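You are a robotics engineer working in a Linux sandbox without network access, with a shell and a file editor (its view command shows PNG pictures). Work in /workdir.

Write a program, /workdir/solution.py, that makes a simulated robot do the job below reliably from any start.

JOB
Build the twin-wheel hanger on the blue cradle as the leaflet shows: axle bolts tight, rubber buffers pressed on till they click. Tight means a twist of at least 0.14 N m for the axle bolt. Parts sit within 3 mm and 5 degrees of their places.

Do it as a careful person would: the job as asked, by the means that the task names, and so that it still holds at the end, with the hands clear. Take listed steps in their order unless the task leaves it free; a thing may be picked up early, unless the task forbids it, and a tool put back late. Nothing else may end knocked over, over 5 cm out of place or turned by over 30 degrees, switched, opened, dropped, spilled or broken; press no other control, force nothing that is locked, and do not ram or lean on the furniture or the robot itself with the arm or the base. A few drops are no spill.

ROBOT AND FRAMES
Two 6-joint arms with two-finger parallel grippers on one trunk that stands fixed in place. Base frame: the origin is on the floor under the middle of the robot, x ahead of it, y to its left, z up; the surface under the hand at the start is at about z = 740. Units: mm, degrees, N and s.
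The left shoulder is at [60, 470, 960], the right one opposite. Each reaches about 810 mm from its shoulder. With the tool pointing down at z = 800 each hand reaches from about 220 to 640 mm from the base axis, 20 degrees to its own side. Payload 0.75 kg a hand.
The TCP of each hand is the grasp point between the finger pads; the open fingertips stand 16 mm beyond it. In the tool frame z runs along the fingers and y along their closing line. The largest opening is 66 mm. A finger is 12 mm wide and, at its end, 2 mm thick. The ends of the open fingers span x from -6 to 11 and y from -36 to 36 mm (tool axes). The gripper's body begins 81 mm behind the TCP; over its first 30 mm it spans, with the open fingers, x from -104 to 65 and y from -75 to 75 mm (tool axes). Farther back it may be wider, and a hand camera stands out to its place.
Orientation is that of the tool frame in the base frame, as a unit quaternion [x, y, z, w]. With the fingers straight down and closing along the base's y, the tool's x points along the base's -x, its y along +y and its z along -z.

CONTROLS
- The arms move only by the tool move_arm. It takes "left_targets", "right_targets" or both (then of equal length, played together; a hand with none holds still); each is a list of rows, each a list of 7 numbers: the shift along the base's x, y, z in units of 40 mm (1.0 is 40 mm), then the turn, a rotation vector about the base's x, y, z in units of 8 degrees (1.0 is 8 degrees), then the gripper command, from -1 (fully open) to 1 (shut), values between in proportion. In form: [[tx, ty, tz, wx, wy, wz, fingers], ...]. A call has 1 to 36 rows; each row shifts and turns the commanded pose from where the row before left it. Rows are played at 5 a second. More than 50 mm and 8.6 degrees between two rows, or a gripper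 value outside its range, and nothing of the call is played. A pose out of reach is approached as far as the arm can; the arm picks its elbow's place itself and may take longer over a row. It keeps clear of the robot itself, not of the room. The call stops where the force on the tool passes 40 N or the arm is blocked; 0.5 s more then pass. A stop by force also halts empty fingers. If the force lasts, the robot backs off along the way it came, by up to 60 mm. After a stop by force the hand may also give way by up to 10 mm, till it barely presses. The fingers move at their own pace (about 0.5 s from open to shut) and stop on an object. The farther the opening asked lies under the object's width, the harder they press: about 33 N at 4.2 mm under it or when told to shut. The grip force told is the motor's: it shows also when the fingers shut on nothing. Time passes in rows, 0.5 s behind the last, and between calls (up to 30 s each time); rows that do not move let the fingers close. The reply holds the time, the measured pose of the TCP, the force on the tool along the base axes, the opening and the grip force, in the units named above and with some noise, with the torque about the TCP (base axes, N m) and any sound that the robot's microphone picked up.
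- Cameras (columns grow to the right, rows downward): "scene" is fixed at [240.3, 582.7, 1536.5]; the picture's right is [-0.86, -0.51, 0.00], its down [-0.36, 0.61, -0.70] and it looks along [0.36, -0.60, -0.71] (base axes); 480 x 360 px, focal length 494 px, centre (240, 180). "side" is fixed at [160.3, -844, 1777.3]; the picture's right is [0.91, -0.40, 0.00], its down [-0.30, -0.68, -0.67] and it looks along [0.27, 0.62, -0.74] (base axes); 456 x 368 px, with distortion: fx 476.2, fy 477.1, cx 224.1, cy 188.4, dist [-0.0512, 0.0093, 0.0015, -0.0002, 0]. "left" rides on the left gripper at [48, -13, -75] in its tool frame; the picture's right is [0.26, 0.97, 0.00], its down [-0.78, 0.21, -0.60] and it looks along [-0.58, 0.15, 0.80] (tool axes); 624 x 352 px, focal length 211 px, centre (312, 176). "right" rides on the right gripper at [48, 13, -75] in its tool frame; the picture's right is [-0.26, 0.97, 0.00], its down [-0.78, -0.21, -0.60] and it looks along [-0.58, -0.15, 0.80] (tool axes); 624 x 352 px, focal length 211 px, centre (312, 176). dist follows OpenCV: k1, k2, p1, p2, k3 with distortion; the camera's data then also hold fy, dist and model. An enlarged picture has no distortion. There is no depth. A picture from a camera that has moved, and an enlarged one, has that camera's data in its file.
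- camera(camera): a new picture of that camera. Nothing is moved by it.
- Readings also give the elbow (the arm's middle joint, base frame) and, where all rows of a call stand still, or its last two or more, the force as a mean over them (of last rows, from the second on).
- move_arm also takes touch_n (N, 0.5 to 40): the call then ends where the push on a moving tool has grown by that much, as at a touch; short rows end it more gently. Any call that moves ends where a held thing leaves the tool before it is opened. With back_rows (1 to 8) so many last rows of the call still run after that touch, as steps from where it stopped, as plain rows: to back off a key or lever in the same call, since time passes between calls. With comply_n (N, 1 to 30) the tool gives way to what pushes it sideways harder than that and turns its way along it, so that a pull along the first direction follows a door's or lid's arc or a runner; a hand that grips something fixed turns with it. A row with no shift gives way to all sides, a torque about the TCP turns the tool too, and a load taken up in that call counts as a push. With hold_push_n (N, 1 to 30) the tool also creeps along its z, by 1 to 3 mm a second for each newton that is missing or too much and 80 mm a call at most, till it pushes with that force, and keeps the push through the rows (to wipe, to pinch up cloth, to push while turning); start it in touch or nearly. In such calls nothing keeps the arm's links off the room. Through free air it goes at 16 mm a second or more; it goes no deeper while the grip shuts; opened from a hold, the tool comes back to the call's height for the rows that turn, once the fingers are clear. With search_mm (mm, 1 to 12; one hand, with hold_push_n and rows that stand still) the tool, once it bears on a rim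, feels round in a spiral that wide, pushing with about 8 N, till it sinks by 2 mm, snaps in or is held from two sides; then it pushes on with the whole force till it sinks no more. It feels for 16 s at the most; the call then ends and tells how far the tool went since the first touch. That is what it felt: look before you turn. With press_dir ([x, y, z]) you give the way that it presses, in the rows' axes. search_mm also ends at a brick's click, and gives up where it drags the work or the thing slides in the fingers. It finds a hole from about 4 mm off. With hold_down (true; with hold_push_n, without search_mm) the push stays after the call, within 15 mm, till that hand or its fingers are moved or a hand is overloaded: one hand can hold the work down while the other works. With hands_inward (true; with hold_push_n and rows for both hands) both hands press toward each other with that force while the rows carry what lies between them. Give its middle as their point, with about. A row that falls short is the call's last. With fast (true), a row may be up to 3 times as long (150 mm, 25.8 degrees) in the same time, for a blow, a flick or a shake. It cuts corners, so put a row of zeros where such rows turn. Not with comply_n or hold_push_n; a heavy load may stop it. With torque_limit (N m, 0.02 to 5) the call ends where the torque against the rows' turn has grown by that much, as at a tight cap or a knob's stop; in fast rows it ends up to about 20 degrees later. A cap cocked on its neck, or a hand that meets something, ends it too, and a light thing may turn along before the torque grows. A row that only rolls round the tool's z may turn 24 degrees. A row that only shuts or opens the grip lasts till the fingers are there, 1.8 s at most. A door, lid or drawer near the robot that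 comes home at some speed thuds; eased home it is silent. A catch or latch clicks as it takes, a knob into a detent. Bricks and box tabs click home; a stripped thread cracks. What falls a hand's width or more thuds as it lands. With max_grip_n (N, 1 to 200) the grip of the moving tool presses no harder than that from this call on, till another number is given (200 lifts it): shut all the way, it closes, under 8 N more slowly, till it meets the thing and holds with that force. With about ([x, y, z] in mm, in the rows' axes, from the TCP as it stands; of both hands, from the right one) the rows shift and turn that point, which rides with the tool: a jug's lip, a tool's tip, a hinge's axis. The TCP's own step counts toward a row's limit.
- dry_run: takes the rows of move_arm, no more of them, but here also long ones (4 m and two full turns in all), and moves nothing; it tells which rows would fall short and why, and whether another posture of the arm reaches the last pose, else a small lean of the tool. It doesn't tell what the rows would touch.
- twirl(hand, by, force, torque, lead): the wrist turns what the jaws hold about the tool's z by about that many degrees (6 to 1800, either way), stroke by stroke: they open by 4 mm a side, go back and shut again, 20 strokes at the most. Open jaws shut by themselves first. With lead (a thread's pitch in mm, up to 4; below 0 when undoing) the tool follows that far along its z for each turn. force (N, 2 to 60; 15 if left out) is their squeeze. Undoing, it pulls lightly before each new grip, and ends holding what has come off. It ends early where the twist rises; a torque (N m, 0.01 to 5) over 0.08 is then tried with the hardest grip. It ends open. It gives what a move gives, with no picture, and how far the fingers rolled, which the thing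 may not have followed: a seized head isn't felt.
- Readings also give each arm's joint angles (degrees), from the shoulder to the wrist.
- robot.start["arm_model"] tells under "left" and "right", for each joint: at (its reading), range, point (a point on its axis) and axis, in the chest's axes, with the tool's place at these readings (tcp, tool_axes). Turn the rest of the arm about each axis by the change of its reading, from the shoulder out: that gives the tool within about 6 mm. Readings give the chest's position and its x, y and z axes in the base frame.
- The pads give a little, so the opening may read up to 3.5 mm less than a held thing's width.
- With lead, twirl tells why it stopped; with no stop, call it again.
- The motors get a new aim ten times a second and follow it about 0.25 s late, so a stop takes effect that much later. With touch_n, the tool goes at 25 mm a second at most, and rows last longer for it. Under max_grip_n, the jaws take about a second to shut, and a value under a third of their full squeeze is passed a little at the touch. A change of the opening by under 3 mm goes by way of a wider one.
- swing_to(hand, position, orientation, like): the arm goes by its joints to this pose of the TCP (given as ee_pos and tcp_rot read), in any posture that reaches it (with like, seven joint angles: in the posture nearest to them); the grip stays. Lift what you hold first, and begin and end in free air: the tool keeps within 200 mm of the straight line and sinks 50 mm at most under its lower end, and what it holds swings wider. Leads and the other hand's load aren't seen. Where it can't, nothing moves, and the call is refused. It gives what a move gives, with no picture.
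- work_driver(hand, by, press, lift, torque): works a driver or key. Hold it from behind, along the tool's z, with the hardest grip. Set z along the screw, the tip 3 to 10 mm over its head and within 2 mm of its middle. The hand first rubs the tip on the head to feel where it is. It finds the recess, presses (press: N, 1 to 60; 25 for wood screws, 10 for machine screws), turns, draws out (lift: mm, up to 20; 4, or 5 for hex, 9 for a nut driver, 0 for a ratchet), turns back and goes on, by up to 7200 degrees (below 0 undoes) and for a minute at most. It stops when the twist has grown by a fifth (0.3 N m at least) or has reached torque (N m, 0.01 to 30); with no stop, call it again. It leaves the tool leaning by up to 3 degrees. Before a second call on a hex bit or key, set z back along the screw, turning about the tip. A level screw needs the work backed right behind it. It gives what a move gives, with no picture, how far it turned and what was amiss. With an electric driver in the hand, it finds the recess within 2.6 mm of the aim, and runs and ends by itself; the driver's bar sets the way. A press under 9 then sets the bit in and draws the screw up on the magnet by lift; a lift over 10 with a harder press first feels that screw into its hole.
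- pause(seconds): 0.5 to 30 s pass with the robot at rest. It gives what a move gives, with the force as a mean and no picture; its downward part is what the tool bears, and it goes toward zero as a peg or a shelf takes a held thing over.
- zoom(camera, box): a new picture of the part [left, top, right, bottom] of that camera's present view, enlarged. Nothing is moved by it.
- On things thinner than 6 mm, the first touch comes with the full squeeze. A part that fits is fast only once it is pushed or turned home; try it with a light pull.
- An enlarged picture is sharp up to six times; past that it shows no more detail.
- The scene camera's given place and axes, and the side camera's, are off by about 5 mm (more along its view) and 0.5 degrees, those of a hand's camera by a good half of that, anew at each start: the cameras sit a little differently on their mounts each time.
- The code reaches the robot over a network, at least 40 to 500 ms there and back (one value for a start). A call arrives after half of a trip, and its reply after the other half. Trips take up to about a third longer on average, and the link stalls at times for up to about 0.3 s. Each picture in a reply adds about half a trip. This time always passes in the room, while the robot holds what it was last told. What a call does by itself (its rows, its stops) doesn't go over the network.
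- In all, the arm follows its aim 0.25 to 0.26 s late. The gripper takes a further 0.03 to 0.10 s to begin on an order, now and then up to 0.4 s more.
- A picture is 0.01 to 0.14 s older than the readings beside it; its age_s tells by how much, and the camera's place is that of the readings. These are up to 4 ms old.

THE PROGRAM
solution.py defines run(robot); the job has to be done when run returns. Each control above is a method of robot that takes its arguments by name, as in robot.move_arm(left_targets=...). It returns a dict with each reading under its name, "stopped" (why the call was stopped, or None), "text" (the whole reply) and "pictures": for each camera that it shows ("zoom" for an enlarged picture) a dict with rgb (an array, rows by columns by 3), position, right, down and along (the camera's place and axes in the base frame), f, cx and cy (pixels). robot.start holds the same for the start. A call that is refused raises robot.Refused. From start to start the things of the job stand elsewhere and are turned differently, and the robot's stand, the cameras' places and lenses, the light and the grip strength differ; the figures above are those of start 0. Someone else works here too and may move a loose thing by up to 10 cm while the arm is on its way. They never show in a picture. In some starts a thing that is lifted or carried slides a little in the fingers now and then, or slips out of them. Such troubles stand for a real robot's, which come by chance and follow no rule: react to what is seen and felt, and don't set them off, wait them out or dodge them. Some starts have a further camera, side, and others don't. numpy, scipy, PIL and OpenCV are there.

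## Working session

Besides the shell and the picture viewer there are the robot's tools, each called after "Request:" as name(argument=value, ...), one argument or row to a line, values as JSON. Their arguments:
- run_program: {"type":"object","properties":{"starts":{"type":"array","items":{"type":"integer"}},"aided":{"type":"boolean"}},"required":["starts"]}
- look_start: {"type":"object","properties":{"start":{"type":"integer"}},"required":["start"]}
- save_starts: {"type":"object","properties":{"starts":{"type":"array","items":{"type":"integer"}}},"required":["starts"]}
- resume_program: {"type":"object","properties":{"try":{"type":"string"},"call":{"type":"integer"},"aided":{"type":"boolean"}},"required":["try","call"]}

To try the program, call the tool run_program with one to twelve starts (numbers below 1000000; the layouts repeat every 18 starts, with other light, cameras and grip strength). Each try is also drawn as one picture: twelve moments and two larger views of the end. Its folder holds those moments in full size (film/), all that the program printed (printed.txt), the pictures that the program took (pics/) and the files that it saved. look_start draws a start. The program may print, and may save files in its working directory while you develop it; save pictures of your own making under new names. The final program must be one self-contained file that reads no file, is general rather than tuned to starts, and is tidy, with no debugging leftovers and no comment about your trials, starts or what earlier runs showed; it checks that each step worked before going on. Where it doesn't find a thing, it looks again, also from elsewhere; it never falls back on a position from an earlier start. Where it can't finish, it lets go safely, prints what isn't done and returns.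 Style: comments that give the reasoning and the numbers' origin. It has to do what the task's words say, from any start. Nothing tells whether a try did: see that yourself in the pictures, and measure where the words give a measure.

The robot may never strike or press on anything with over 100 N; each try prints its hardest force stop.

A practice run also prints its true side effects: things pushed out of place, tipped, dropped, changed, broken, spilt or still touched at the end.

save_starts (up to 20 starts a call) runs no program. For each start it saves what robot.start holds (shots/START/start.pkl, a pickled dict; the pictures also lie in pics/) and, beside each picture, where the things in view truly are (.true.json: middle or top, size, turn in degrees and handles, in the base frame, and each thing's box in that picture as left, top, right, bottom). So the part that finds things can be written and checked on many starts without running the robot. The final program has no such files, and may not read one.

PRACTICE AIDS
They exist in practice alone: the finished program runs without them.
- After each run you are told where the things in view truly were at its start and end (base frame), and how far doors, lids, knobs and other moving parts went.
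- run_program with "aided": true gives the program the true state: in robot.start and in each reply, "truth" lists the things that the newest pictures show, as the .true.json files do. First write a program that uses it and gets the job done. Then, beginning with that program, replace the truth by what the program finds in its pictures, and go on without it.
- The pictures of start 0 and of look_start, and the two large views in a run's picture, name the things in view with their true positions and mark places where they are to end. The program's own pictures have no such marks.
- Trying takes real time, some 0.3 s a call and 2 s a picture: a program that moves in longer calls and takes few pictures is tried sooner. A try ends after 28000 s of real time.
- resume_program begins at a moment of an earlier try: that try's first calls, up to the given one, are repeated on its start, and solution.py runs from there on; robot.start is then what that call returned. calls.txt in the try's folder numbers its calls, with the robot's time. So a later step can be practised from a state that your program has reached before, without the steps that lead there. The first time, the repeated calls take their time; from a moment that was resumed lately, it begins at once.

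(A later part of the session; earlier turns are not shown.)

```bash
cd /workdir; ls; wc -l src/*.py dev/*.py; cat src/a_math.py src/e_arm.py
```

```text
dev
pics
runs
shots
solution.py
src
start0
    84 src/a_math.py
   153 src/b_shapes.py
   247 src/c_vision.py
   101 src/d_things.py
   285 src/e_arm.py
   128 src/f_find.py
   119 src/g_plan.py
   183 src/h_bench.py
   184 src/i_hands.py
   107 src/j_job.py
    15 dev/an1.py
    10 dev/an10.py
     9 dev/an11.py
    11 dev/an12.py
     8 dev/an13.py
    26 dev/an14.py
     8 dev/an15.py
    19 dev/an16.py
     7 dev/an17.py
    14 dev/an18.py
    19 dev/an19.py
    29 dev/an2.py
     8 dev/an20.py
    18 dev/an21.py
    16 dev/an22.py
    15 dev/an23.py
    21 dev/an3.py
    10 dev/an4.py
     8 dev/an5.py
    11 dev/an6.py
    17 dev/an7.py
     7 dev/an8.py
    22 dev/an9.py
     4 dev/build.py
    38 dev/calib.py
    62 dev/dbg.py
    29 dev/e1.py
    37 dev/err1.py
    29 dev/err2.py
    53 dev/fing.py
     8 dev/fits.py
    30 dev/g.py
    54 dev/geo.py
    10 dev/geo2.py
    37 dev/geo3.py
     9 dev/jit.py
    49 dev/kin.py
    24 dev/lay.py
    45 dev/lib.py
    14 dev/mont.py
     8 dev/moves.py
    40 dev/off.py
    13 dev/show.py
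     5 dev/sv.py
    10 dev/t1.py
    58 dev/t2.py
    13 dev/t3.py
    13 dev/t4.py
    38 dev/t5.py
    17 dev/t6.py
    27 dev/t7.py
     8 dev/t8.py
    27 dev/x.py
  2728 total
from copy import copy
from functools import lru_cache
from itertools import product

import cv2
import numpy as np
from scipy.spatial import ConvexHull
from scipy.spatial.transform import Rotation


# ----------------------------------------------------------------------------------------------
# Poses (4 x 4 matrices, mm and degrees)
# ----------------------------------------------------------------------------------------------

UP = np.array([0.0, 0.0, 1.0])
RAD = np.pi / 180
norm = np.linalg.norm


def unit(v):
    v = np.asarray(v, float)
    return v / np.maximum(norm(v, axis=-1, keepdims=True), 1e-12)


def rot(v):
    return Rotation.from_rotvec(np.array(v, float), degrees=True).as_matrix()


def rotvec(R):
    return Rotation.from_matrix(np.array(R)).as_rotvec(degrees=True)


def rx(a):
    c, s = np.cos(a * RAD), np.sin(a * RAD)
    return np.array([[1, 0, 0], [0, c, -s], [0, s, c]])


def ry(a):
    c, s = np.cos(a * RAD), np.sin(a * RAD)
    return np.array([[c, 0, s], [0, 1, 0], [-s, 0, c]])


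def rz(a):
    c, s = np.cos(a * RAD), np.sin(a * RAD)
    return np.array([[c, -s, 0], [s, c, 0], [0, 0, 1]])


def pose(p=(0, 0, 0), R=None):
    T = np.eye(4)
    T[:3, 3] = p
    if R is not None:
        T[:3, :3] = R
    return T


def inv(T):
    return pose(-T[:3, :3].T @ T[:3, 3], T[:3, :3].T)


def app(T, X):
    return np.asarray(X, float) @ T[:3, :3].T + T[:3, 3]


def about(point, R):
    """The motion that turns everything by R about a point."""
    point = np.asarray(point, float)
    return pose(point - R @ point, R)


def wrap(a, period=360.0):
    return (a + period / 2) % period - period / 2


def heading(v):
    return np.degrees(np.arctan2(v[1], v[0]))


def angle(a, b):
    return np.degrees(np.arccos(np.clip(unit(a) @ unit(b), -1, 1)))


def turn_onto(a, b):
    """The shortest rotation that takes direction a to direction b."""
    return rot(unit(np.cross(a, b)) * angle(a, b))


# ----------------------------------------------------------------------------------------------
# The arms
# ----------------------------------------------------------------------------------------------

# Links as in robot.start["arm_model"]. The upper arm has a kink of 59.55 mm.
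UPPER_ARM, KINK, FOREARM, HAND = np.hypot(300, 59.55), np.degrees(np.arctan2(59.55, 300)), 300.0, 199.75
# The joints' ranges less a margin for their lag; the wrist keeps clear of its singular, straight pose.
LOWEST, HIGHEST = np.array([-150, -80, 26, -165, 12, -170]), np.array([150, 68.5, 165, 165, 121, 170])
SOFTNESS = np.array([0.3, 0.21, 0.16, 0.7, 0.58, 5.5])      # degrees for each N m, from pressing on the bench
FULLY_OPEN = 66.0


def chain(q):
    """A point on each joint's axis, the axes and the tool's pose, all from the shoulder."""
    waist = rz(q[0])
    forearm = waist @ ry(q[1] + q[2])
    rolled = forearm @ rz(q[3])
    R = rolled @ ry(q[4]) @ rz(q[5])
    elbow = UPPER_ARM * (waist @ ry(q[1] + KINK))[:, 2]
    wrist = elbow + FOREARM * forearm[:, 2]
    return (np.array([0 * UP, 0 * UP, elbow, wrist, wrist, wrist]),
            np.array([UP, waist[:, 1], waist[:, 1], forearm[:, 2], rolled[:, 1], R[:, 2]]), pose(wrist + HAND * R[:, 2], R))


def jacobian(q, point=(0, 0, 0)):
    """The shift (mm) of a point in the tool's frame and the tool's turn, for each degree of each joint."""
    points, axes, T = chain(q)
    return np.r_[np.cross(axes, app(T, point) - points).T * RAD, axes.T]


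def joints_for(T):
    """The elbow-up joint angles for a tool pose given from the shoulder; out of reach the arm is straight."""
    wrist = T[:3, 3] - HAND * T[:3, 2]
    d, slope = norm(wrist), angle(UP, wrist)
    a, b = (np.degrees(np.arccos(np.clip((m * m + d * d - n * n) / (2 * m * d), -1, 1)))
            for m, n in ((UPPER_ARM, FOREARM), (FOREARM, UPPER_ARM)))
    M = (rz(heading(wrist)) @ ry(slope + b)).T @ T[:3, :3]
    return np.array([heading(wrist), slope - a - KINK, a + b + KINK, heading(M[:, 2]), angle(UP, M[:, 2]), heading([-M[2, 0], M[2, 1]])])


def tool_axes(azimuth, lean):
    """Fingers down, closing level, their tips swung by lean toward the azimuth; the camera is behind them."""
    return rz(azimuth) @ ry(180 - lean)


def pose_error(wanted, actual, point=(0, 0, 0)):
    return np.r_[app(wanted, point) - app(actual, point), rotvec(wanted[:3, :3] @ actual[:3, :3].T)]


class Trouble(Exception):
    """Something did not go as planned; the step may be tried again."""


class Arm:
    """One arm, moved by true poses.

    Two errors lie between a command and the truth. The joints lag behind their aims by their sag and by a
    band of friction: both are learnt from the readings (lag) and added to each command. The readings are
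    off by joint offsets, which the hand's camera measures (offsets, shift), and by a small rest that holds
    only near the last picture (local)."""

    def __init__(self, robot, side):
        self.robot, self.side = robot, side
        self.shoulder = np.round(robot.start['chest position']) + [60, 470 * SIDES[side], 0]
        self.offsets, self.shift, self.local = np.zeros(6), np.zeros(3), np.eye(4)
        # All places are counted from the cradle, so the shift and the waist also take up the error of its first guess.
        askew = np.r_[1, np.zeros(5), np.cross(UP, self.shoulder - [500, 0, 0]) * RAD]
        self.model_doubt = np.diag([0.7, 0.6, 0.6, 2, 1.2, 2.5, 15, 15, 2]) ** 2 + 1.5 ** 2 * np.outer(askew, askew)
        self.lag = np.r_[np.zeros(6), 0.22, 0.85, 0.36, 0.12, 0.05, 0.3]
        self.lag_doubt = np.diag(np.r_[0.1, 0.4, 0.4, 0.3, 0.3, 0.3, 0.08, 0.12, 0.12, 0.06, 0.04, 0.08]) ** 2
        self.way, self.opening, self.load = np.zeros(6), FULLY_OPEN, 0.0
        self.part = self.in_hand = self.aim = self.grey = None
        self.take(robot.start)
        self.mount = inv(self.read) @ Picture(robot.start['pictures'][side]).read

    # ---- readings and the model ----

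    def take(self, reply):
        self.read = pose(reply[self.side + '_ee_pos'], Rotation.from_quat(reply[self.side + '_tcp_rot']).as_matrix())
        self.q = joints_for(pose(-self.shoulder) @ self.read)
        self.width = reply[self.side + '_gripper_width']
        self.force = np.array(reply[self.side + '_wrist_force'])
        self.moment = np.array(reply[self.side + '_moment'])
        self.text = reply['text']
        self.carry_along()

    def carry_along(self):
        if self.part:
            self.part.T = self.T @ self.in_hand

    def model(self, q):
        return pose(self.shoulder + self.shift) @ chain(q + self.offsets)[2]

    @property
    def T(self):
        return self.local @ self.model(self.q)

    def joints(self, T):
        return joints_for(pose(-self.shoulder - self.shift) @ inv(self.local) @ T) - self.offsets

    def sag(self, q, push=0.0):
        """How far the aims must lie from the joints to bear the arm and its load, and to push down (N)."""
        points, axes, T = chain(q)
        elbow, wrist = points[2], points[3]
        # Weights in N with their places and the number of joints that bear them.
        weights = ((6.0, elbow * 2 / 3, 2), (5.6, (elbow + wrist) / 2, 3), (7.5, app(T, [-20, 0, -100]), 6),
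                   (self.load - push, app(T, [0, 0, 10]), 6))
        return SOFTNESS * sum(w / 1000 * (np.cross(p - points, UP) * axes).sum(1) * (np.arange(6) < n) for w, p, n in weights)

    def aim_for(self, q, push=0.0):
        return q + self.sag(q, push) + self.lag[:6] + self.way * self.lag[6:]

    def learn_lag(self, travelled):
        """A Kalman step on the joints that were at an edge of their band. Aims jitter by 0.7 mm and 0.25 degrees."""
        self.lag_doubt[:6, :6] += np.diag([0.3, 1, 1, 1, 1, 1]) * 0.2 ** 2 * min(0.02 + travelled / 150, 1)
        use = (abs(self.way) == 1) | (np.arange(6) >= 3)
        to_joints = np.linalg.inv(jacobian(self.q))
        noise = to_joints @ np.diag([0.7] * 3 + [0.25] * 3) ** 2 @ to_joints.T + 0.07 ** 2 * np.eye(6)
        H = np.c_[np.eye(6), np.diag(self.way)][use]
        gain = self.lag_doubt @ H.T @ np.linalg.inv(H @ self.lag_doubt @ H.T + noise[use][:, use])
        self.lag += gain @ np.clip(self.aim - self.aim_for(self.q), -1, 1)[use]
        self.lag_doubt -= gain @ H @ self.lag_doubt

    # ---- commands ----

    def swing(self, q):
        """Goes to these joints by an absolute command; rows are relative, so this tells where the aim is."""
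        aim = q + self.sag(q) + self.lag[:6]
        T = pose(self.shoulder) @ chain(aim)[2]
        like = np.insert(aim * ([-1, 1, 1, -1, 1, -1] if self.side == 'left' else 1), 2, 0)
        self.take(self.robot.swing_to(hand=self.side, position=T[:3, 3].tolist(), like=like.tolist(),
                                      orientation=Rotation.from_matrix(T[:3, :3]).as_quat().tolist()))
        self.aim, self.way = aim, np.zeros(6)

    def play(self, aims, openings=None, **options):
        """Plays a row for each aim (more if it is too long for one)."""
        poses, rows = [chain(u)[2] for u in [self.aim, *aims]], []
        for a, b, opening in zip(poses, poses[1:], openings or [self.opening] * len(aims)):
            step = pose_error(b, a)
            n = int(max(norm(step[:3]) / 48, norm(step[3:]) / 8.4)) + 1
            rows += [[*(step[:3] / n / 40).tolist(), *(step[3:] / n / 8).tolist(), float(np.clip(1 - 2 * opening / FULLY_OPEN, -1, 1))]] * n
            self.opening = opening
        self.aim = aims[-1]
        for i in range(0, len(rows), 36):
            reply = self.robot.move_arm(**{self.side + '_targets': rows[i:i + 36]}, **options)
            self.take(reply)
            if reply['stopped']:
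                self.aim = None
                raise Trouble(f"the {self.side} arm was stopped: {reply['stopped']}")

    def aims_along(self, path, push=0.0):
        """Aims that take the joints along a path; each is put at the edge of its band that it moves toward."""
        aims, rest = [], self.q.copy()
        for q in path:
            moving = abs(q - rest) > 0.08
            self.way, rest = np.where(moving, np.sign(q - rest), self.way), np.where(moving, q, rest)
            aims.append(self.aim_for(q, push))
        return aims

    def follow(self, path, speed=40.0, learn=True, opening=None, push=0.0):
        """Along a path of joint angles at up to speed mm a row, easing out so that nothing overshoots."""
        path = np.array([self.q, *path])
        poses = [chain(q)[2] for q in path]
        steps = [pose_error(b, a) for a, b in zip(poses, poses[1:])]
        length = np.cumsum([0] + [max(norm(s[:3]), 5 * norm(s[3:]), 4.5 * abs(d).max(), 1e-6) for s, d in zip(steps, np.diff(path, axis=0))])
        marks, step = [length[-1]], min(speed, 5.0)
        while marks[0] > 1.3 * step:
            marks.insert(0, marks[0] - step)
            step = min(speed, 2.5 * step)
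        self.opening = self.opening if opening is None else opening
        aims = self.aims_along(np.array([np.interp(marks, length, joint) for joint in path.T]).T, push)
        self.play(aims + aims[-1:] * int(length[-1] > 40))
        if learn:
            self.learn_lag(length[-1])

    def line(self, goal, start=None):
        """Joint angles along the straight way to a pose."""
        start = self.T if start is None else start
        step = pose_error(goal, start)
        n = int(max(norm(step[:3]) / 10, norm(step[3:]) / 4)) + 1
        return [self.joints(pose(start[:3, 3] + step[:3] * s, rot(step[3:] * s) @ start[:3, :3])) for s in np.arange(1, n + 1) / n]

    def nudge(self, goal, point):
        """One small step that brings a point of the tool toward its goal. Each mm of command adds jitter, so the
        big joints don't turn back across their wide bands for it: the wrist makes up for them."""
        scale = np.array([0.2, 0.2, 0.4, 1.0, 1.0, 1.0])
        A, error = jacobian(self.q, point) / scale[:, None], pose_error(goal, self.T, point) / scale
        best = None
        for rests in product((False, True), repeat=3):
            free = ~np.r_[rests, False, False, False]
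            step = np.zeros(6)
            step[free] = np.linalg.solve(A[:, free].T @ A[:, free] + np.eye(free.sum()), A[:, free].T @ error)
            cost = ((A @ step - error) ** 2).sum() + (step ** 2).sum() + ((step * self.way < 0)[:3] * [1.5, 40, 6]).sum()
            if best is None or cost < best[0]:
                best = cost, step
        way = np.where(abs(best[1]) > [0, 0, 0, 0.05, 0.03, 0.2], np.sign(best[1]), self.way)
        aim, self.way = self.aim + best[1] + (way - self.way) * self.lag[6:], way
        self.play([aim])
        return jacobian(self.q, point)[:3] @ best[1]

    def settle(self, goal, point, within=0.5, tries=6):
        for _ in range(tries):
            error = pose_error(goal, self.T, point)
            if norm(error[:2]) < within and abs(error[2]) < 1.2 and norm(error[3:]) < 1.5:
                break
            self.nudge(goal, point)

    def lower(self, goal, point, step=1.5, give=5.0, guided=-np.inf):
        """Takes a point of the tool straight down to its goal, and tells how high over that it ends.

        The arm is soft, so a touch shows as a command that runs ahead of the tool: give (mm) of that ends it.
        Under the height guided, a hole leads the way and nothing is corrected sideways."""
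        ahead = 0.0
        for _ in range(80):
            error = pose_error(goal, self.T, point)[:3]
            height = -error[2]
            if height < 0.4 or ahead > give:
                break
            aside = -error * [1, 1, 0] * (height < guided)
            commanded = self.nudge(pose(aside + max(height - step, 0) * UP) @ goal, point)
            ahead = max(ahead - commanded[2] - height - pose_error(goal, self.T, point)[2], 0)
        return -pose_error(goal, self.T, point)[2]

    def relax(self):
        """Puts each aim in the middle of its band: the arm stays where it is and presses on nothing."""
        self.way = np.zeros(6)
        self.play([self.aim_for(self.q)])

    def set_fingers(self, opening, **options):
        self.play([self.aim] * 2, [opening] * 2, **options)

    # ---- the hand's camera ----

    def look(self, *spots):
        """A picture, and an enlarged one of each spot (centre, radius)."""
        view = View(Picture(self.robot.camera(camera=self.side)['pictures'][self.side]), self.T @ self.mount)
        view.q, view.grey, view.fingers = self.q, self.grey, make_fingers(self.width, inv(self.mount))
        view.mask_fingers(view.pictures[0])
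        for centre, radius in spots:
            self.enlarge(view, centre, radius)
        return view

    def enlarge(self, view, centre, radius):
        wide = view.pictures[0]
        depth = max(app(inv(view.T), centre)[2], 20)
        half = wide.size / 2 * np.clip(2.3 * radius * wide.f / depth / wide.size[1], 1 / 6, 0.8)     # sharp up to six times
        middle = np.clip(view.project(centre), half, wide.size - half)
        reply = self.robot.zoom(camera=self.side, box=np.r_[middle - half, middle + half].tolist())
        view.pictures.append(Picture(reply['pictures']['zoom']))
        view.mask_fingers(view.pictures[-1])

    def find_mount(self, view):
        """The camera sits some mm off its given place on the hand: the fingers in its pictures tell where."""
        self.enlarge(view, app(self.T, [0, 0, 8]), 48)
        fingers, seen = make_fingers(self.width, np.eye(4)), View(view.pictures[0], self.mount.copy())
        seen.pictures = view.pictures
        for finger in fingers:
            finger.held = True
        found = fit(seen, fingers, [Freedom(seen, [3, 3, 3, 0.25, 0.25, 0.25])])
        if min(share for share, _ in found.values()) < 0.5:
            raise Trouble(f'the {self.side} fingers are not to be made out')
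        self.mount, view.T, view.fingers = seen.T, self.T @ seen.T, make_fingers(self.width, inv(seen.T))
        for picture in view.pictures:
            view.mask_fingers(picture)

    def sighting_jacobian(self, q):
        return np.c_[jacobian(q + self.offsets, self.mount[:3, 3]), np.eye(6, 3)]

    def camera_doubt(self, q):
        """How far the camera may be off the model: by its own doubt, and by 1 mm and 0.3 degrees that it can't explain."""
        H = self.sighting_jacobian(q)
        return H @ self.model_doubt @ H.T + np.diag([1.0] * 3 + [0.3] * 3) ** 2

    def believe(self, view, doubt):
        """A Kalman step on the model; and from here on the tool is taken to be where this fitted view puts it."""
        H = self.sighting_jacobian(view.q)
        before = self.camera_doubt(view.q)
        gain = self.model_doubt @ H.T @ np.linalg.inv(before)
        step = gain @ pose_error(view.T, self.model(view.q) @ self.mount)
        self.offsets, self.shift = self.offsets + step[:6], self.shift + step[6:]
        self.model_doubt = self.model_doubt - gain @ (before - doubt) @ gain.T
        self.local = view.T @ inv(self.mount) @ inv(self.model(view.q))
        self.carry_along()
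```

```bash
cd /workdir; cat src/i_hands.py src/j_job.py; cat dev/dbg.py dev/x.py
```

```text
# ----------------------------------------------------------------------------------------------
# Handling: measuring from close by, picking up and setting down
# ----------------------------------------------------------------------------------------------

WEIGHT = dict(frame=2.5, wheel=0.4, bush=0.15, washer=0.05, bolt=0.35, buffer=0.05)     # N, from their sizes
SQUEEZE = dict(frame=200, wheel=15, bush=15, washer=12, bolt=25, buffer=15)             # N


class Hands(Bench):
    def sight(self, arm, spots, hiding=()):
        """A view, with the arm measured against the cradle and the hanger as far as they are in it."""
        view = arm.look(*spots)
        start = view.T = arm.model(view.q) @ arm.mount
        arm.believe(view, arm.camera_doubt(view.q))
        before = [thing.T for thing in self.built]
        camera = Freedom([view, arm.part] if arm.part else view, arm.camera_doubt(view.q))
        play = [Freedom(self.built, [0.3, 0.3, 0, 0, 0, 0.6], self.cradle.T @ pose([np.mean(PINS), 0, 0]))] if self.built else []
        found = fit(view, [self.cradle, *self.built[:1]], [camera, *play], [*self.known, *hiding]).values()
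        count = sum(n for _, n in found)
        if count < 60 or sum(share * n for share, n in found) < FOUND * count:
            view.T, camera.doubt = start, arm.camera_doubt(view.q)
            for thing, T in zip(self.built, before):
                thing.T = T
        view.doubt = camera.doubt + np.diag([0.3] * 3 + [0.1] * 3) ** 2
        arm.believe(view, view.doubt)
        return view

    def locate(self, arm, thing):
        """Measures a thing from close by; tells if it is still about where it was."""
        view = self.sight(arm, [(thing.middle, thing.radius + 10)])
        start, was = view.T, thing.T
        sigma = [4, 4, 2.5, 2.5, 2.5, 2.5] if thing is self.frame else [2.5, 2.5, 0.5, 0.5, 0.5, 5 * (angle(thing.T[:3, 2], UP) > 45)]
        share, count = fit(view, [thing], [Freedom(thing, sigma, pose(thing.middle)), Freedom(view, view.doubt)], self.known)[thing]
        found = share > (0.45 if thing.name == 'bolt' else 0.55) and count > 25
        if not found:
            view.T, thing.T = start, was
        arm.believe(view, view.doubt)
        return found

    def post_watcher(self, arm, place):
        """Takes the other hand to where it sees a place from the side, well clear of this one."""
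        other = self.arms[1 - self.arms.index(arm)]
        way = unit((place - other.shoulder) * [1, 1, 0])
        self.travel(other, pose((place - 235 * way) * [1, 1, 0] + (BENCH + 125) * UP, tool_axes(heading(way), 20)), FULLY_OPEN)
        return other

    def measure_hold(self, arm, spot, watcher=None):
        """Measures the arm and how the thing sits in its fingers. It turns most easily about their closing line."""
        part, fingers = arm.part, make_fingers(arm.width, arm.T)
        views = [self.sight(watcher, [spot], fingers)] if watcher else []
        views.append(self.sight(arm, [spot]))
        freedom = Freedom(part, [1.5, 0.6, 1.5, 1.5, 3, 1.5], arm.T @ pose(TIP - [0, 0, 4]))
        share, count = fit(views, [part], [freedom], self.known + make_fingers(arm.width, arm.T))[part]
        if share < 0.4 or count < 15:
            arm.carry_along()
            raise Trouble(f'the {part.name} is not to be seen in the hand')
        arm.in_hand = inv(arm.T) @ part.T

    def forget(self, thing):
        """A thing is gone from its place. If it stood on the board, that may have been moved with all on it."""
        gone = [thing]
        if thing.name in ON_BOARD and self.board.T is not None:
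            gone += [self.board] + [part for part in self.loose if self.board.gap(part.p[None]) < 3]
        self.loose = [part for part in self.loose if part not in gone]
        for other in gone:
            other.T = None

    def pick(self, arm, key, thing):
        self.use(arm)
        over = None
        for _ in range(3):
            way = self.room(thing).reaches([arm], thing, thing.T, [(arm, key)]).get((arm, key))
            if not way:
                raise Trouble(f'the {thing.name} is out of reach')
            _, goal, opening, width = way
            if over is not None and (abs(pose_error(goal, over)) < 10).all():
                break
            over = goal
            self.travel(arm, raised(goal, HOVER), FULLY_OPEN)
            if not self.locate(arm, thing):
                place = thing.middle
                self.forget(thing)
                self.search([thing.name], place)
                raise Trouble(f'the {thing.name} was no longer at its place')
        fingers = app(goal, hand_points(opening)[0])
        arm.follow(arm.line(raised(goal, 6), raised(goal, HOVER)), 10, opening=opening)
        arm.settle(raised(goal, 5), TIP, 0.7)
        arm.lower(goal, TIP, 2.5, 4)
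        arm.set_fingers(0, max_grip_n=SQUEEZE[thing.name])
        if not width - 5.5 < arm.width < width + 2:
            arm.set_fingers(opening)
            raise Trouble(f'the grip on the {thing.name} failed')
        # The closing fingers push the thing to the middle between them, and turn it square to them.
        hold = inv(arm.T) @ thing.T
        if thing is self.frame:
            square, point = turn_onto(hold[:3, 1] * np.sign(hold[1, 1]), [0, 1, 0]), FORK_GRIP * [1, key[1][0], 1]
        elif key[1] == 'pinch':
            square, point = turn_onto(hold[:3, 2] * np.sign(hold[1, 2]), [0, 1, 0]), thing.grip * UP
        else:
            square, point = turn_onto(hold[:3, 2], hold[:3, 2] * [1, 0, 1]), (22 if key[1] == 'shank' else thing.grip) * UP
        point = app(hold, point)
        arm.part, arm.in_hand, thing.held = thing, pose([0, -point[1], 0]) @ about(point, square) @ hold, True
        arm.load, arm.held_width = WEIGHT[thing.name], arm.width

    def check_grip(self, arm):
        if arm.width < arm.held_width - 3:
            raise Trouble(f'the {arm.part.name} has slipped from the fingers')

    def tool_for(self, arm, target, like):
        """The tool pose that gives the held thing this pose. A round part only needs its axis to be right."""
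        R = target[:3, :3]
        if arm.part is not self.frame:
            R = turn_onto((like @ arm.in_hand)[:3, 2], R[:, 2]) @ (like @ arm.in_hand)[:3, :3]
        return pose(target[:3, 3], R) @ inv(arm.in_hand)

    def bring(self, arm, target, entry=0.0, planned=None, watched=False):
        """Brings the held thing to 4 mm over a pose's entry, measured from close by. Target is a function, as
        the pose may be known better after each look. Gives the tool pose at the target."""
        part, room = arm.part, self.room()
        spins = [0] if part is self.frame or angle(target()[:3, 2], UP) > 45 else range(0, 360, 5)
        final = target() if planned is None else planned
        poses = [final @ pose(R=rz(spin)) @ inv(arm.in_hand) for spin in spins]
        cost, goal, _ = room.easiest(arm, [(0, T) for T in poses], arm.width, part)
        if goal is None:
            cost, goal = min(((strain(arm, T), T) for T in poses), key=lambda option: option[0])
        self.rise(arm, 25)
        self.travel(arm, raised(self.tool_for(arm, target(), goal), entry + HOVER))
        self.check_grip(arm)
        self.measure_hold(arm, (part.middle - HOVER / 2 * UP, part.radius + HOVER / 2))
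        goal = self.tool_for(arm, target(), goal)
        arm.follow(arm.line(raised(goal, entry + 10)), 8)
        watcher = self.post_watcher(arm, part.p) if watched else None
        self.measure_hold(arm, (part.middle - 8 * UP, part.radius + 12), watcher)
        goal = self.tool_for(arm, target(), goal)
        point = self.lead_point(arm)
        for height in (7, 4):
            arm.nudge(raised(goal, entry + height), point)
        arm.settle(raised(goal, entry + 3), point, 0.5)
        return goal

    def lead_point(self, arm):
        """The point of the held thing that has to be most exact, in the tool's frame."""
        return app(arm.in_hand, [np.mean(PINS) - FRAME_SEAT[0, 3], 0, 0] if arm.part is self.frame else [0, 0, 0])

    def let_go(self, arm, room=5.0):
        arm.set_fingers(min(arm.width + 2 + 2 * room, FULLY_OPEN))
        if arm.part:
            arm.part.held = False
        arm.part, arm.load = None, 0.0

    def rise(self, arm, height=HOVER):
        arm.follow(arm.line(raised(arm.T, height)), 10)

    def set_down(self, arm, place):
        part = arm.part
        goal = self.bring(arm, lambda: place)
        arm.lower(raised(goal, -2), self.lead_point(arm), 1.5, 3)
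        self.let_go(arm)
        part.T = pose([*part.p[:2], place[2, 3]], place[:3, :3])
        self.rise(arm)

    def fetch(self, thing, seat, stages):
        """Picks a thing up so that it can be put on its seat; gives the arm. Where no one grip serves well at
        both ends, it is first set down at one of the stages and taken anew, by either hand."""
        for _ in range(3):
            room = self.room(thing)
            here, there = (room.reaches(self.arms, thing, T) for T in (thing.T, seat))
            best = *best_carry(here, there), None
            for stage in stages:
                if best[0] > 7 and (abs(pose_error(stage, thing.T)) > 15).any():
                    between = room.reaches(self.arms, thing, stage, {*here, *there})
                    cost, arm, key = best_carry(here, between)
                    best = min(best, (cost + min(best_carry(between, there)[0], 20) + 4, arm, key, stage), key=lambda plan: plan[0])
            cost, arm, key, stage = best
            print('plan', thing.name, arm and arm.side, key, round(cost, 1), stage is not None)
            if arm is None:
                break
            self.pick(arm, key, thing)
            if stage is None:
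                return arm
            self.set_down(arm, stage)
        raise Trouble(f'there is no way to grip the {thing.name}')


# ----------------------------------------------------------------------------------------------
# The job, in the leaflet's order
# ----------------------------------------------------------------------------------------------

# The height of each part's underside over the frame's when it is home.
SEATS = dict(wheel=PLATE, bush=PLATE, washer=PLATE + 27, bolt=PLATE + 29 - 30.5, buffer=PLATE)


class Job(Hands):
    def seat(self, name, side):
        return self.frame.T @ pose([0, side * (STUD_Y if name == 'buffer' else AXLE_Y), SEATS[name]])

    def choose(self, name, side):
        self.search([name])
        parts = [part for part in self.loose if part.name == name]
        if not parts:
            raise Trouble(f'no {name} is to be found')
        return min(parts, key=lambda part: norm(part.p - self.seat(name, side)[:3, 3]))

    def stages(self, part, side):
        if part.name == 'wheel':
            return [self.seat('wheel', side) @ pose([-55, 0, 0])]
        tilt, yaws = (80, range(0, 360, 45)) if part.name == 'bolt' else (0, [0])
        return [self.cradle.T @ pose([-65, side * 65, CRADLE_TOP]) @ part.resting(tilt, yaw) for yaw in yaws]

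    def inspect(self, arm, part, seat):
        """Looks at a part that was let go at its seat; gives how far it is off (mm), infinite if it isn't there."""
        part.T = seat
        if not self.locate(arm, part):
            return np.full(3, np.inf)
        return part.p - seat[:3, 3]

    def place_frame(self):
        self.search(['frame'])
        if self.frame.T is None:
            raise Trouble('the frame is not to be found')
        seat = self.cradle.T @ FRAME_SEAT
        arm = self.fetch(self.frame, seat, [])
        goal = self.bring(arm, lambda: seat, PIN_TOP)
        left = arm.lower(raised(goal, -2), self.lead_point(arm), 1.5, 9, PIN_TOP - 2)
        self.let_go(arm)
        self.rise(arm)
        off = self.inspect(arm, self.frame, seat)
        print('frame', left - 2, off, rotvec(self.frame.T[:3, :3]))
        if norm(off) > 3:
            raise Trouble('the frame does not sit on its pins')
        self.frame.T = pose([*self.frame.p[:2], seat[2, 3]], rz(heading(self.frame.T[:, 0])))
        self.built.append(self.frame)

    def accept(self, part):
        self.loose.remove(part)
        self.built.append(part)

    def place_wheel(self, side):
        wheel, seat = self.choose('wheel', side), lambda: self.seat('wheel', side)
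        in_fork = norm(wheel.p - seat()[:3, 3]) < 45
        arm = self.fetch(wheel, seat(), [] if in_fork else self.stages(wheel, side))
        if not in_fork:
            goal = self.bring(arm, lambda: seat() @ pose([-48, 0, 0]), planned=seat())
            arm.lower(raised(goal, -3), self.lead_point(arm), 1.5, 3)
        level = lambda: pose([*(seat()[:2, 3] - wheel.p[:2]), 0]) @ arm.T
        arm.follow(arm.line(level()), 6, learn=False, push=1.5)
        self.measure_hold(arm, (wheel.middle, 40))
        arm.settle(level(), self.lead_point(arm), 0.4)
        print('wheel held', wheel.p - seat()[:3, 3])
        self.let_go(arm)
        self.rise(arm)
        off = self.inspect(arm, wheel, seat())
        print('wheel', off)
        if norm(off[:2]) > 1.3:
            raise Trouble('the wheel is not under the hole of its fork')
        self.accept(wheel)

    def place_bush(self, side):
        bush, over = self.choose('bush', side), lambda: raised(self.seat('bush', side), 3.5)
        arm = self.fetch(bush, over(), self.stages(bush, side))
        entry = FORK_TOP - PLATE - 3.5
        goal = self.bring(arm, over, entry, watched=True)
        left = arm.lower(goal, self.lead_point(arm), 1.5, 6, entry - 8)
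        print('bush left', left)
        self.let_go(arm)
        self.rise(arm)
        off = self.inspect(arm, bush, self.seat('bush', side))
        print('bush', off)
        if norm(off) > 2.2:
            raise Trouble('the bush is not down in its hole')
        self.accept(bush)

    def below(self, name, side):
        return next(part for part in self.built if part.name == name and (part.p - self.frame.p)[1] * side > 0)

    def place_washer(self, side):
        washer, bush = self.choose('washer', side), self.below('bush', side)
        seat = lambda: pose([*app(bush.T, 27 * UP)[:2], self.seat('washer', side)[2, 3]])
        arm = self.fetch(washer, seat(), self.stages(washer, side))
        goal = self.bring(arm, seat, watched=True)
        left = arm.lower(goal, self.lead_point(arm), 1.0, 2.5)
        print('washer left', left, washer.p - seat()[:3, 3])
        self.let_go(arm, 3)
        self.rise(arm)
        off = self.inspect(arm, washer, seat())
        print('washer', off)
        if norm(off) > 2.2:
            raise Trouble('the washer does not lie on its bush')
        self.accept(washer)


# ---- dev only ----
import pickle,time,traceback
LOG=[]
class Spy:
    def __init__(s,r): s.r=r; s.n=0; s.start=r.start; s.Refused=r.Refused; s.truth=None; s.time=0
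    def __getattr__(s,name):
        def call(**k):
            s.n+=1; o=getattr(s.r,name)(**k); s.time=o.get('time',s.time)
            for p in o.get('pictures',{}).values(): p['call']=s.n
            if o.get('truth'): s.truth=o['truth']; LOG.append(dict(kind='truth',n=s.n,truth=o['truth']))
            if name=='move_arm' or name=='pause':
                t=o['text']; sd='left' if 'left_targets' in k else 'right'
                LOG.append(dict(kind='move',n=s.n,side=sd,text=t,time=o['time'],pos=o[sd+'_ee_pos'],rot=o[sd+'_tcp_rot'],F=o[sd+'_wrist_force'],M=o[sd+'_moment'],w=o[sd+'_gripper_width'],stopped=o['stopped']))
            return o
        return call
_pinit=Picture.__init__
def _p(self,d): _pinit(self,d); self.call=d.get('call')
Picture.__init__=_p
_fit=fit
def _bd(b): return dict(name=b.name,T=b.T.copy(),held=b.held)
def fit(views,bodies,freedoms,scene=(),coarse=True):
    import sys
    V=views if isinstance(views,list) else [views]; before=[b.T.copy() for b in bodies]; T0=V[-1].T.copy()
    r=_fit(views,bodies,freedoms,scene,coarse)
    for v in V: LOG.append(dict(kind='fit',by=sys._getframe(1).f_code.co_name,n=SPY.n,calls=[p.call for p in v.pictures],T=v.T.copy(),T0=T0,fingers=[f.T.copy() for f in v.fingers],before=before,
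        bodies=[_bd(b) for b in bodies],scene=[_bd(b) for b in scene if b not in bodies],res=[r[b] for b in bodies],moved=[f.moved for f in freedoms],sd=[np.sqrt(np.diag(f.doubt)) for f in freedoms],grey=getattr(v,'grey',None)))
    return r
_play=Arm.play
def _pl(self,*a,**k):
    import sys
    try: return _play(self,*a,**k)
    finally: LOG.append(dict(kind='play',by=sys._getframe(1).f_code.co_name+'<'+sys._getframe(2).f_code.co_name,n=SPY.n,side=self.side,T=self.T,q=self.q.copy(),aim=self.aim,way=self.way.copy(),part=None if self.part is None else self.part.T.copy(),w=self.width))
Arm.play=_pl
def dump(J):
    A=[{k:(v.copy() if hasattr(v,'copy') else v) for k,v in a.__dict__.items() if k not in('robot','part')} for a in J.arms]
    return dict(arms=A,fixed=[b.T for b in (J.cradle,J.frame,J.board)],loose=[_bd(b) for b in J.loose],built=[_bd(b) for b in J.built],extra=pickle.dumps(getattr(J,'done',None)))
def restore(J,S):
    for a,d in zip(J.arms,S['arms']): a.__dict__.update(d)
    for b,T in zip((J.cradle,J.frame,J.board),S['fixed']): b.T=T
    def mk(d):
        if d['name']=='frame': return J.frame
        p=Part(d['name']); p.T=d['T']; return p
    J.loose=[mk(d) for d in S['loose']]; J.built=[mk(d) for d in S['built']]; J.done=pickle.loads(S['extra'])
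def resumed(robot,run,name):
    m=[e for e in pickle.load(open(f'/workdir/runs/{run}/log.pkl','rb')) if e['kind']=='mark' and e['name']==name][-1]
    init=Arm.__init__; Arm.__init__=lambda s,r,side: s.__dict__.update(robot=r,part=None)
    J=Job(robot); Arm.__init__=init; restore(J,m['state']); robot.n=m['n']
    return J
def steps(J,names):
    for name in names.split():
        for side in (1,-1):
            getattr(J,'place_'+name)(side); mark(J,f'{name}{side}')
def mark(J,name): LOG.append(dict(kind='mark',name=name,n=SPY.n,time=SPY.time,state=dump(J)))
def run(robot):
    global SPY
    SPY=Spy(robot); np.set_printoptions(precision=1,suppress=True,linewidth=200); t=time.time()
    try: dev(SPY)
    except Exception: print(traceback.format_exc()[-900:])
    finally:
        pickle.dump(LOG,open('log.pkl','wb')); print('calls',SPY.n,'sim',round(SPY.time),'real',round(time.time()-t))
def nudge2(self, goal, point, flips, ridge, rs):
    scale = np.array([0.2, 0.2, 0.4, rs, rs, rs])
    A, error = jacobian(self.q, point) / scale[:, None], pose_error(goal, self.T, point) / scale
    best = None
    for rests in product((False, True), repeat=4):
        free = ~np.r_[rests[:3], False, False, rests[3]]
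        step = np.zeros(6)
        step[free] = np.linalg.solve(A[:, free].T @ A[:, free] + np.diag(ridge[free]), A[:, free].T @ error)
        cost = ((A @ step - error) ** 2).sum() + (ridge*step ** 2).sum() + ((step * self.way < 0) * flips).sum()
        if best is None or cost < best[0]:
            best = cost, step
    way = np.where(abs(best[1]) > [0, 0, 0, 0.05, 0.03, 0], np.sign(best[1]), self.way)
    aim, self.way = self.aim + best[1] + (way - self.way) * self.lag[6:], way
    self.play([aim])
def dev(robot):
    J=resumed(robot,'014_start0','wheel-1'); arm=J.arms[0]; J.use(arm)
    p=J.seat('bush',1)[:3,3]+[0,0,70]; az=heading(p-arm.shoulder)
    for lean in (30,45):
      R=tool_axes(az+180,-lean); point=np.array([0,0,16])+R.T@[0,0,-20]
      G=pose(p-R@point,R)
      for name,step,flips,ridge,rs in (('old',1.0,[1.5,40,6,0,0,0],[1]*6,1),('flip',1.0,[60,150,100,0,0,8],[1]*6,1.5),('soft',1.0,[60,150,100,0,0,8],[100,30,30,60,80,5],1.5),('soft',0.5,[60,150,100,0,0,8],[100,30,30,60,80,5],1.5)):
        J.travel(arm,raised(G,45)); arm.follow(arm.line(raised(G,20)),8); E=[]
        for k in range(26):
            e=pose_error(G,arm.T,point); E.append(e)
            nudge2(arm,raised(G,-e[2]-step),point,np.array(flips),np.array(ridge,float),rs)
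        E=np.array(E); X=E[4:,:2]@rz(az)[:2,:2]; dz=np.diff(E[4:,2])
        print(lean,name,step,'q3 %.0f first %.1f rms %.2f %.2f max %.1f dz %.2f sd %.2f max %.1f rot %.1f'%(arm.q[2],norm(E[0,:2]),*np.sqrt((X**2).mean(0)),norm(X,axis=1).max(),dz.mean(),dz.std(),dz.max(),norm(E[:,3:],axis=1).max()))
```

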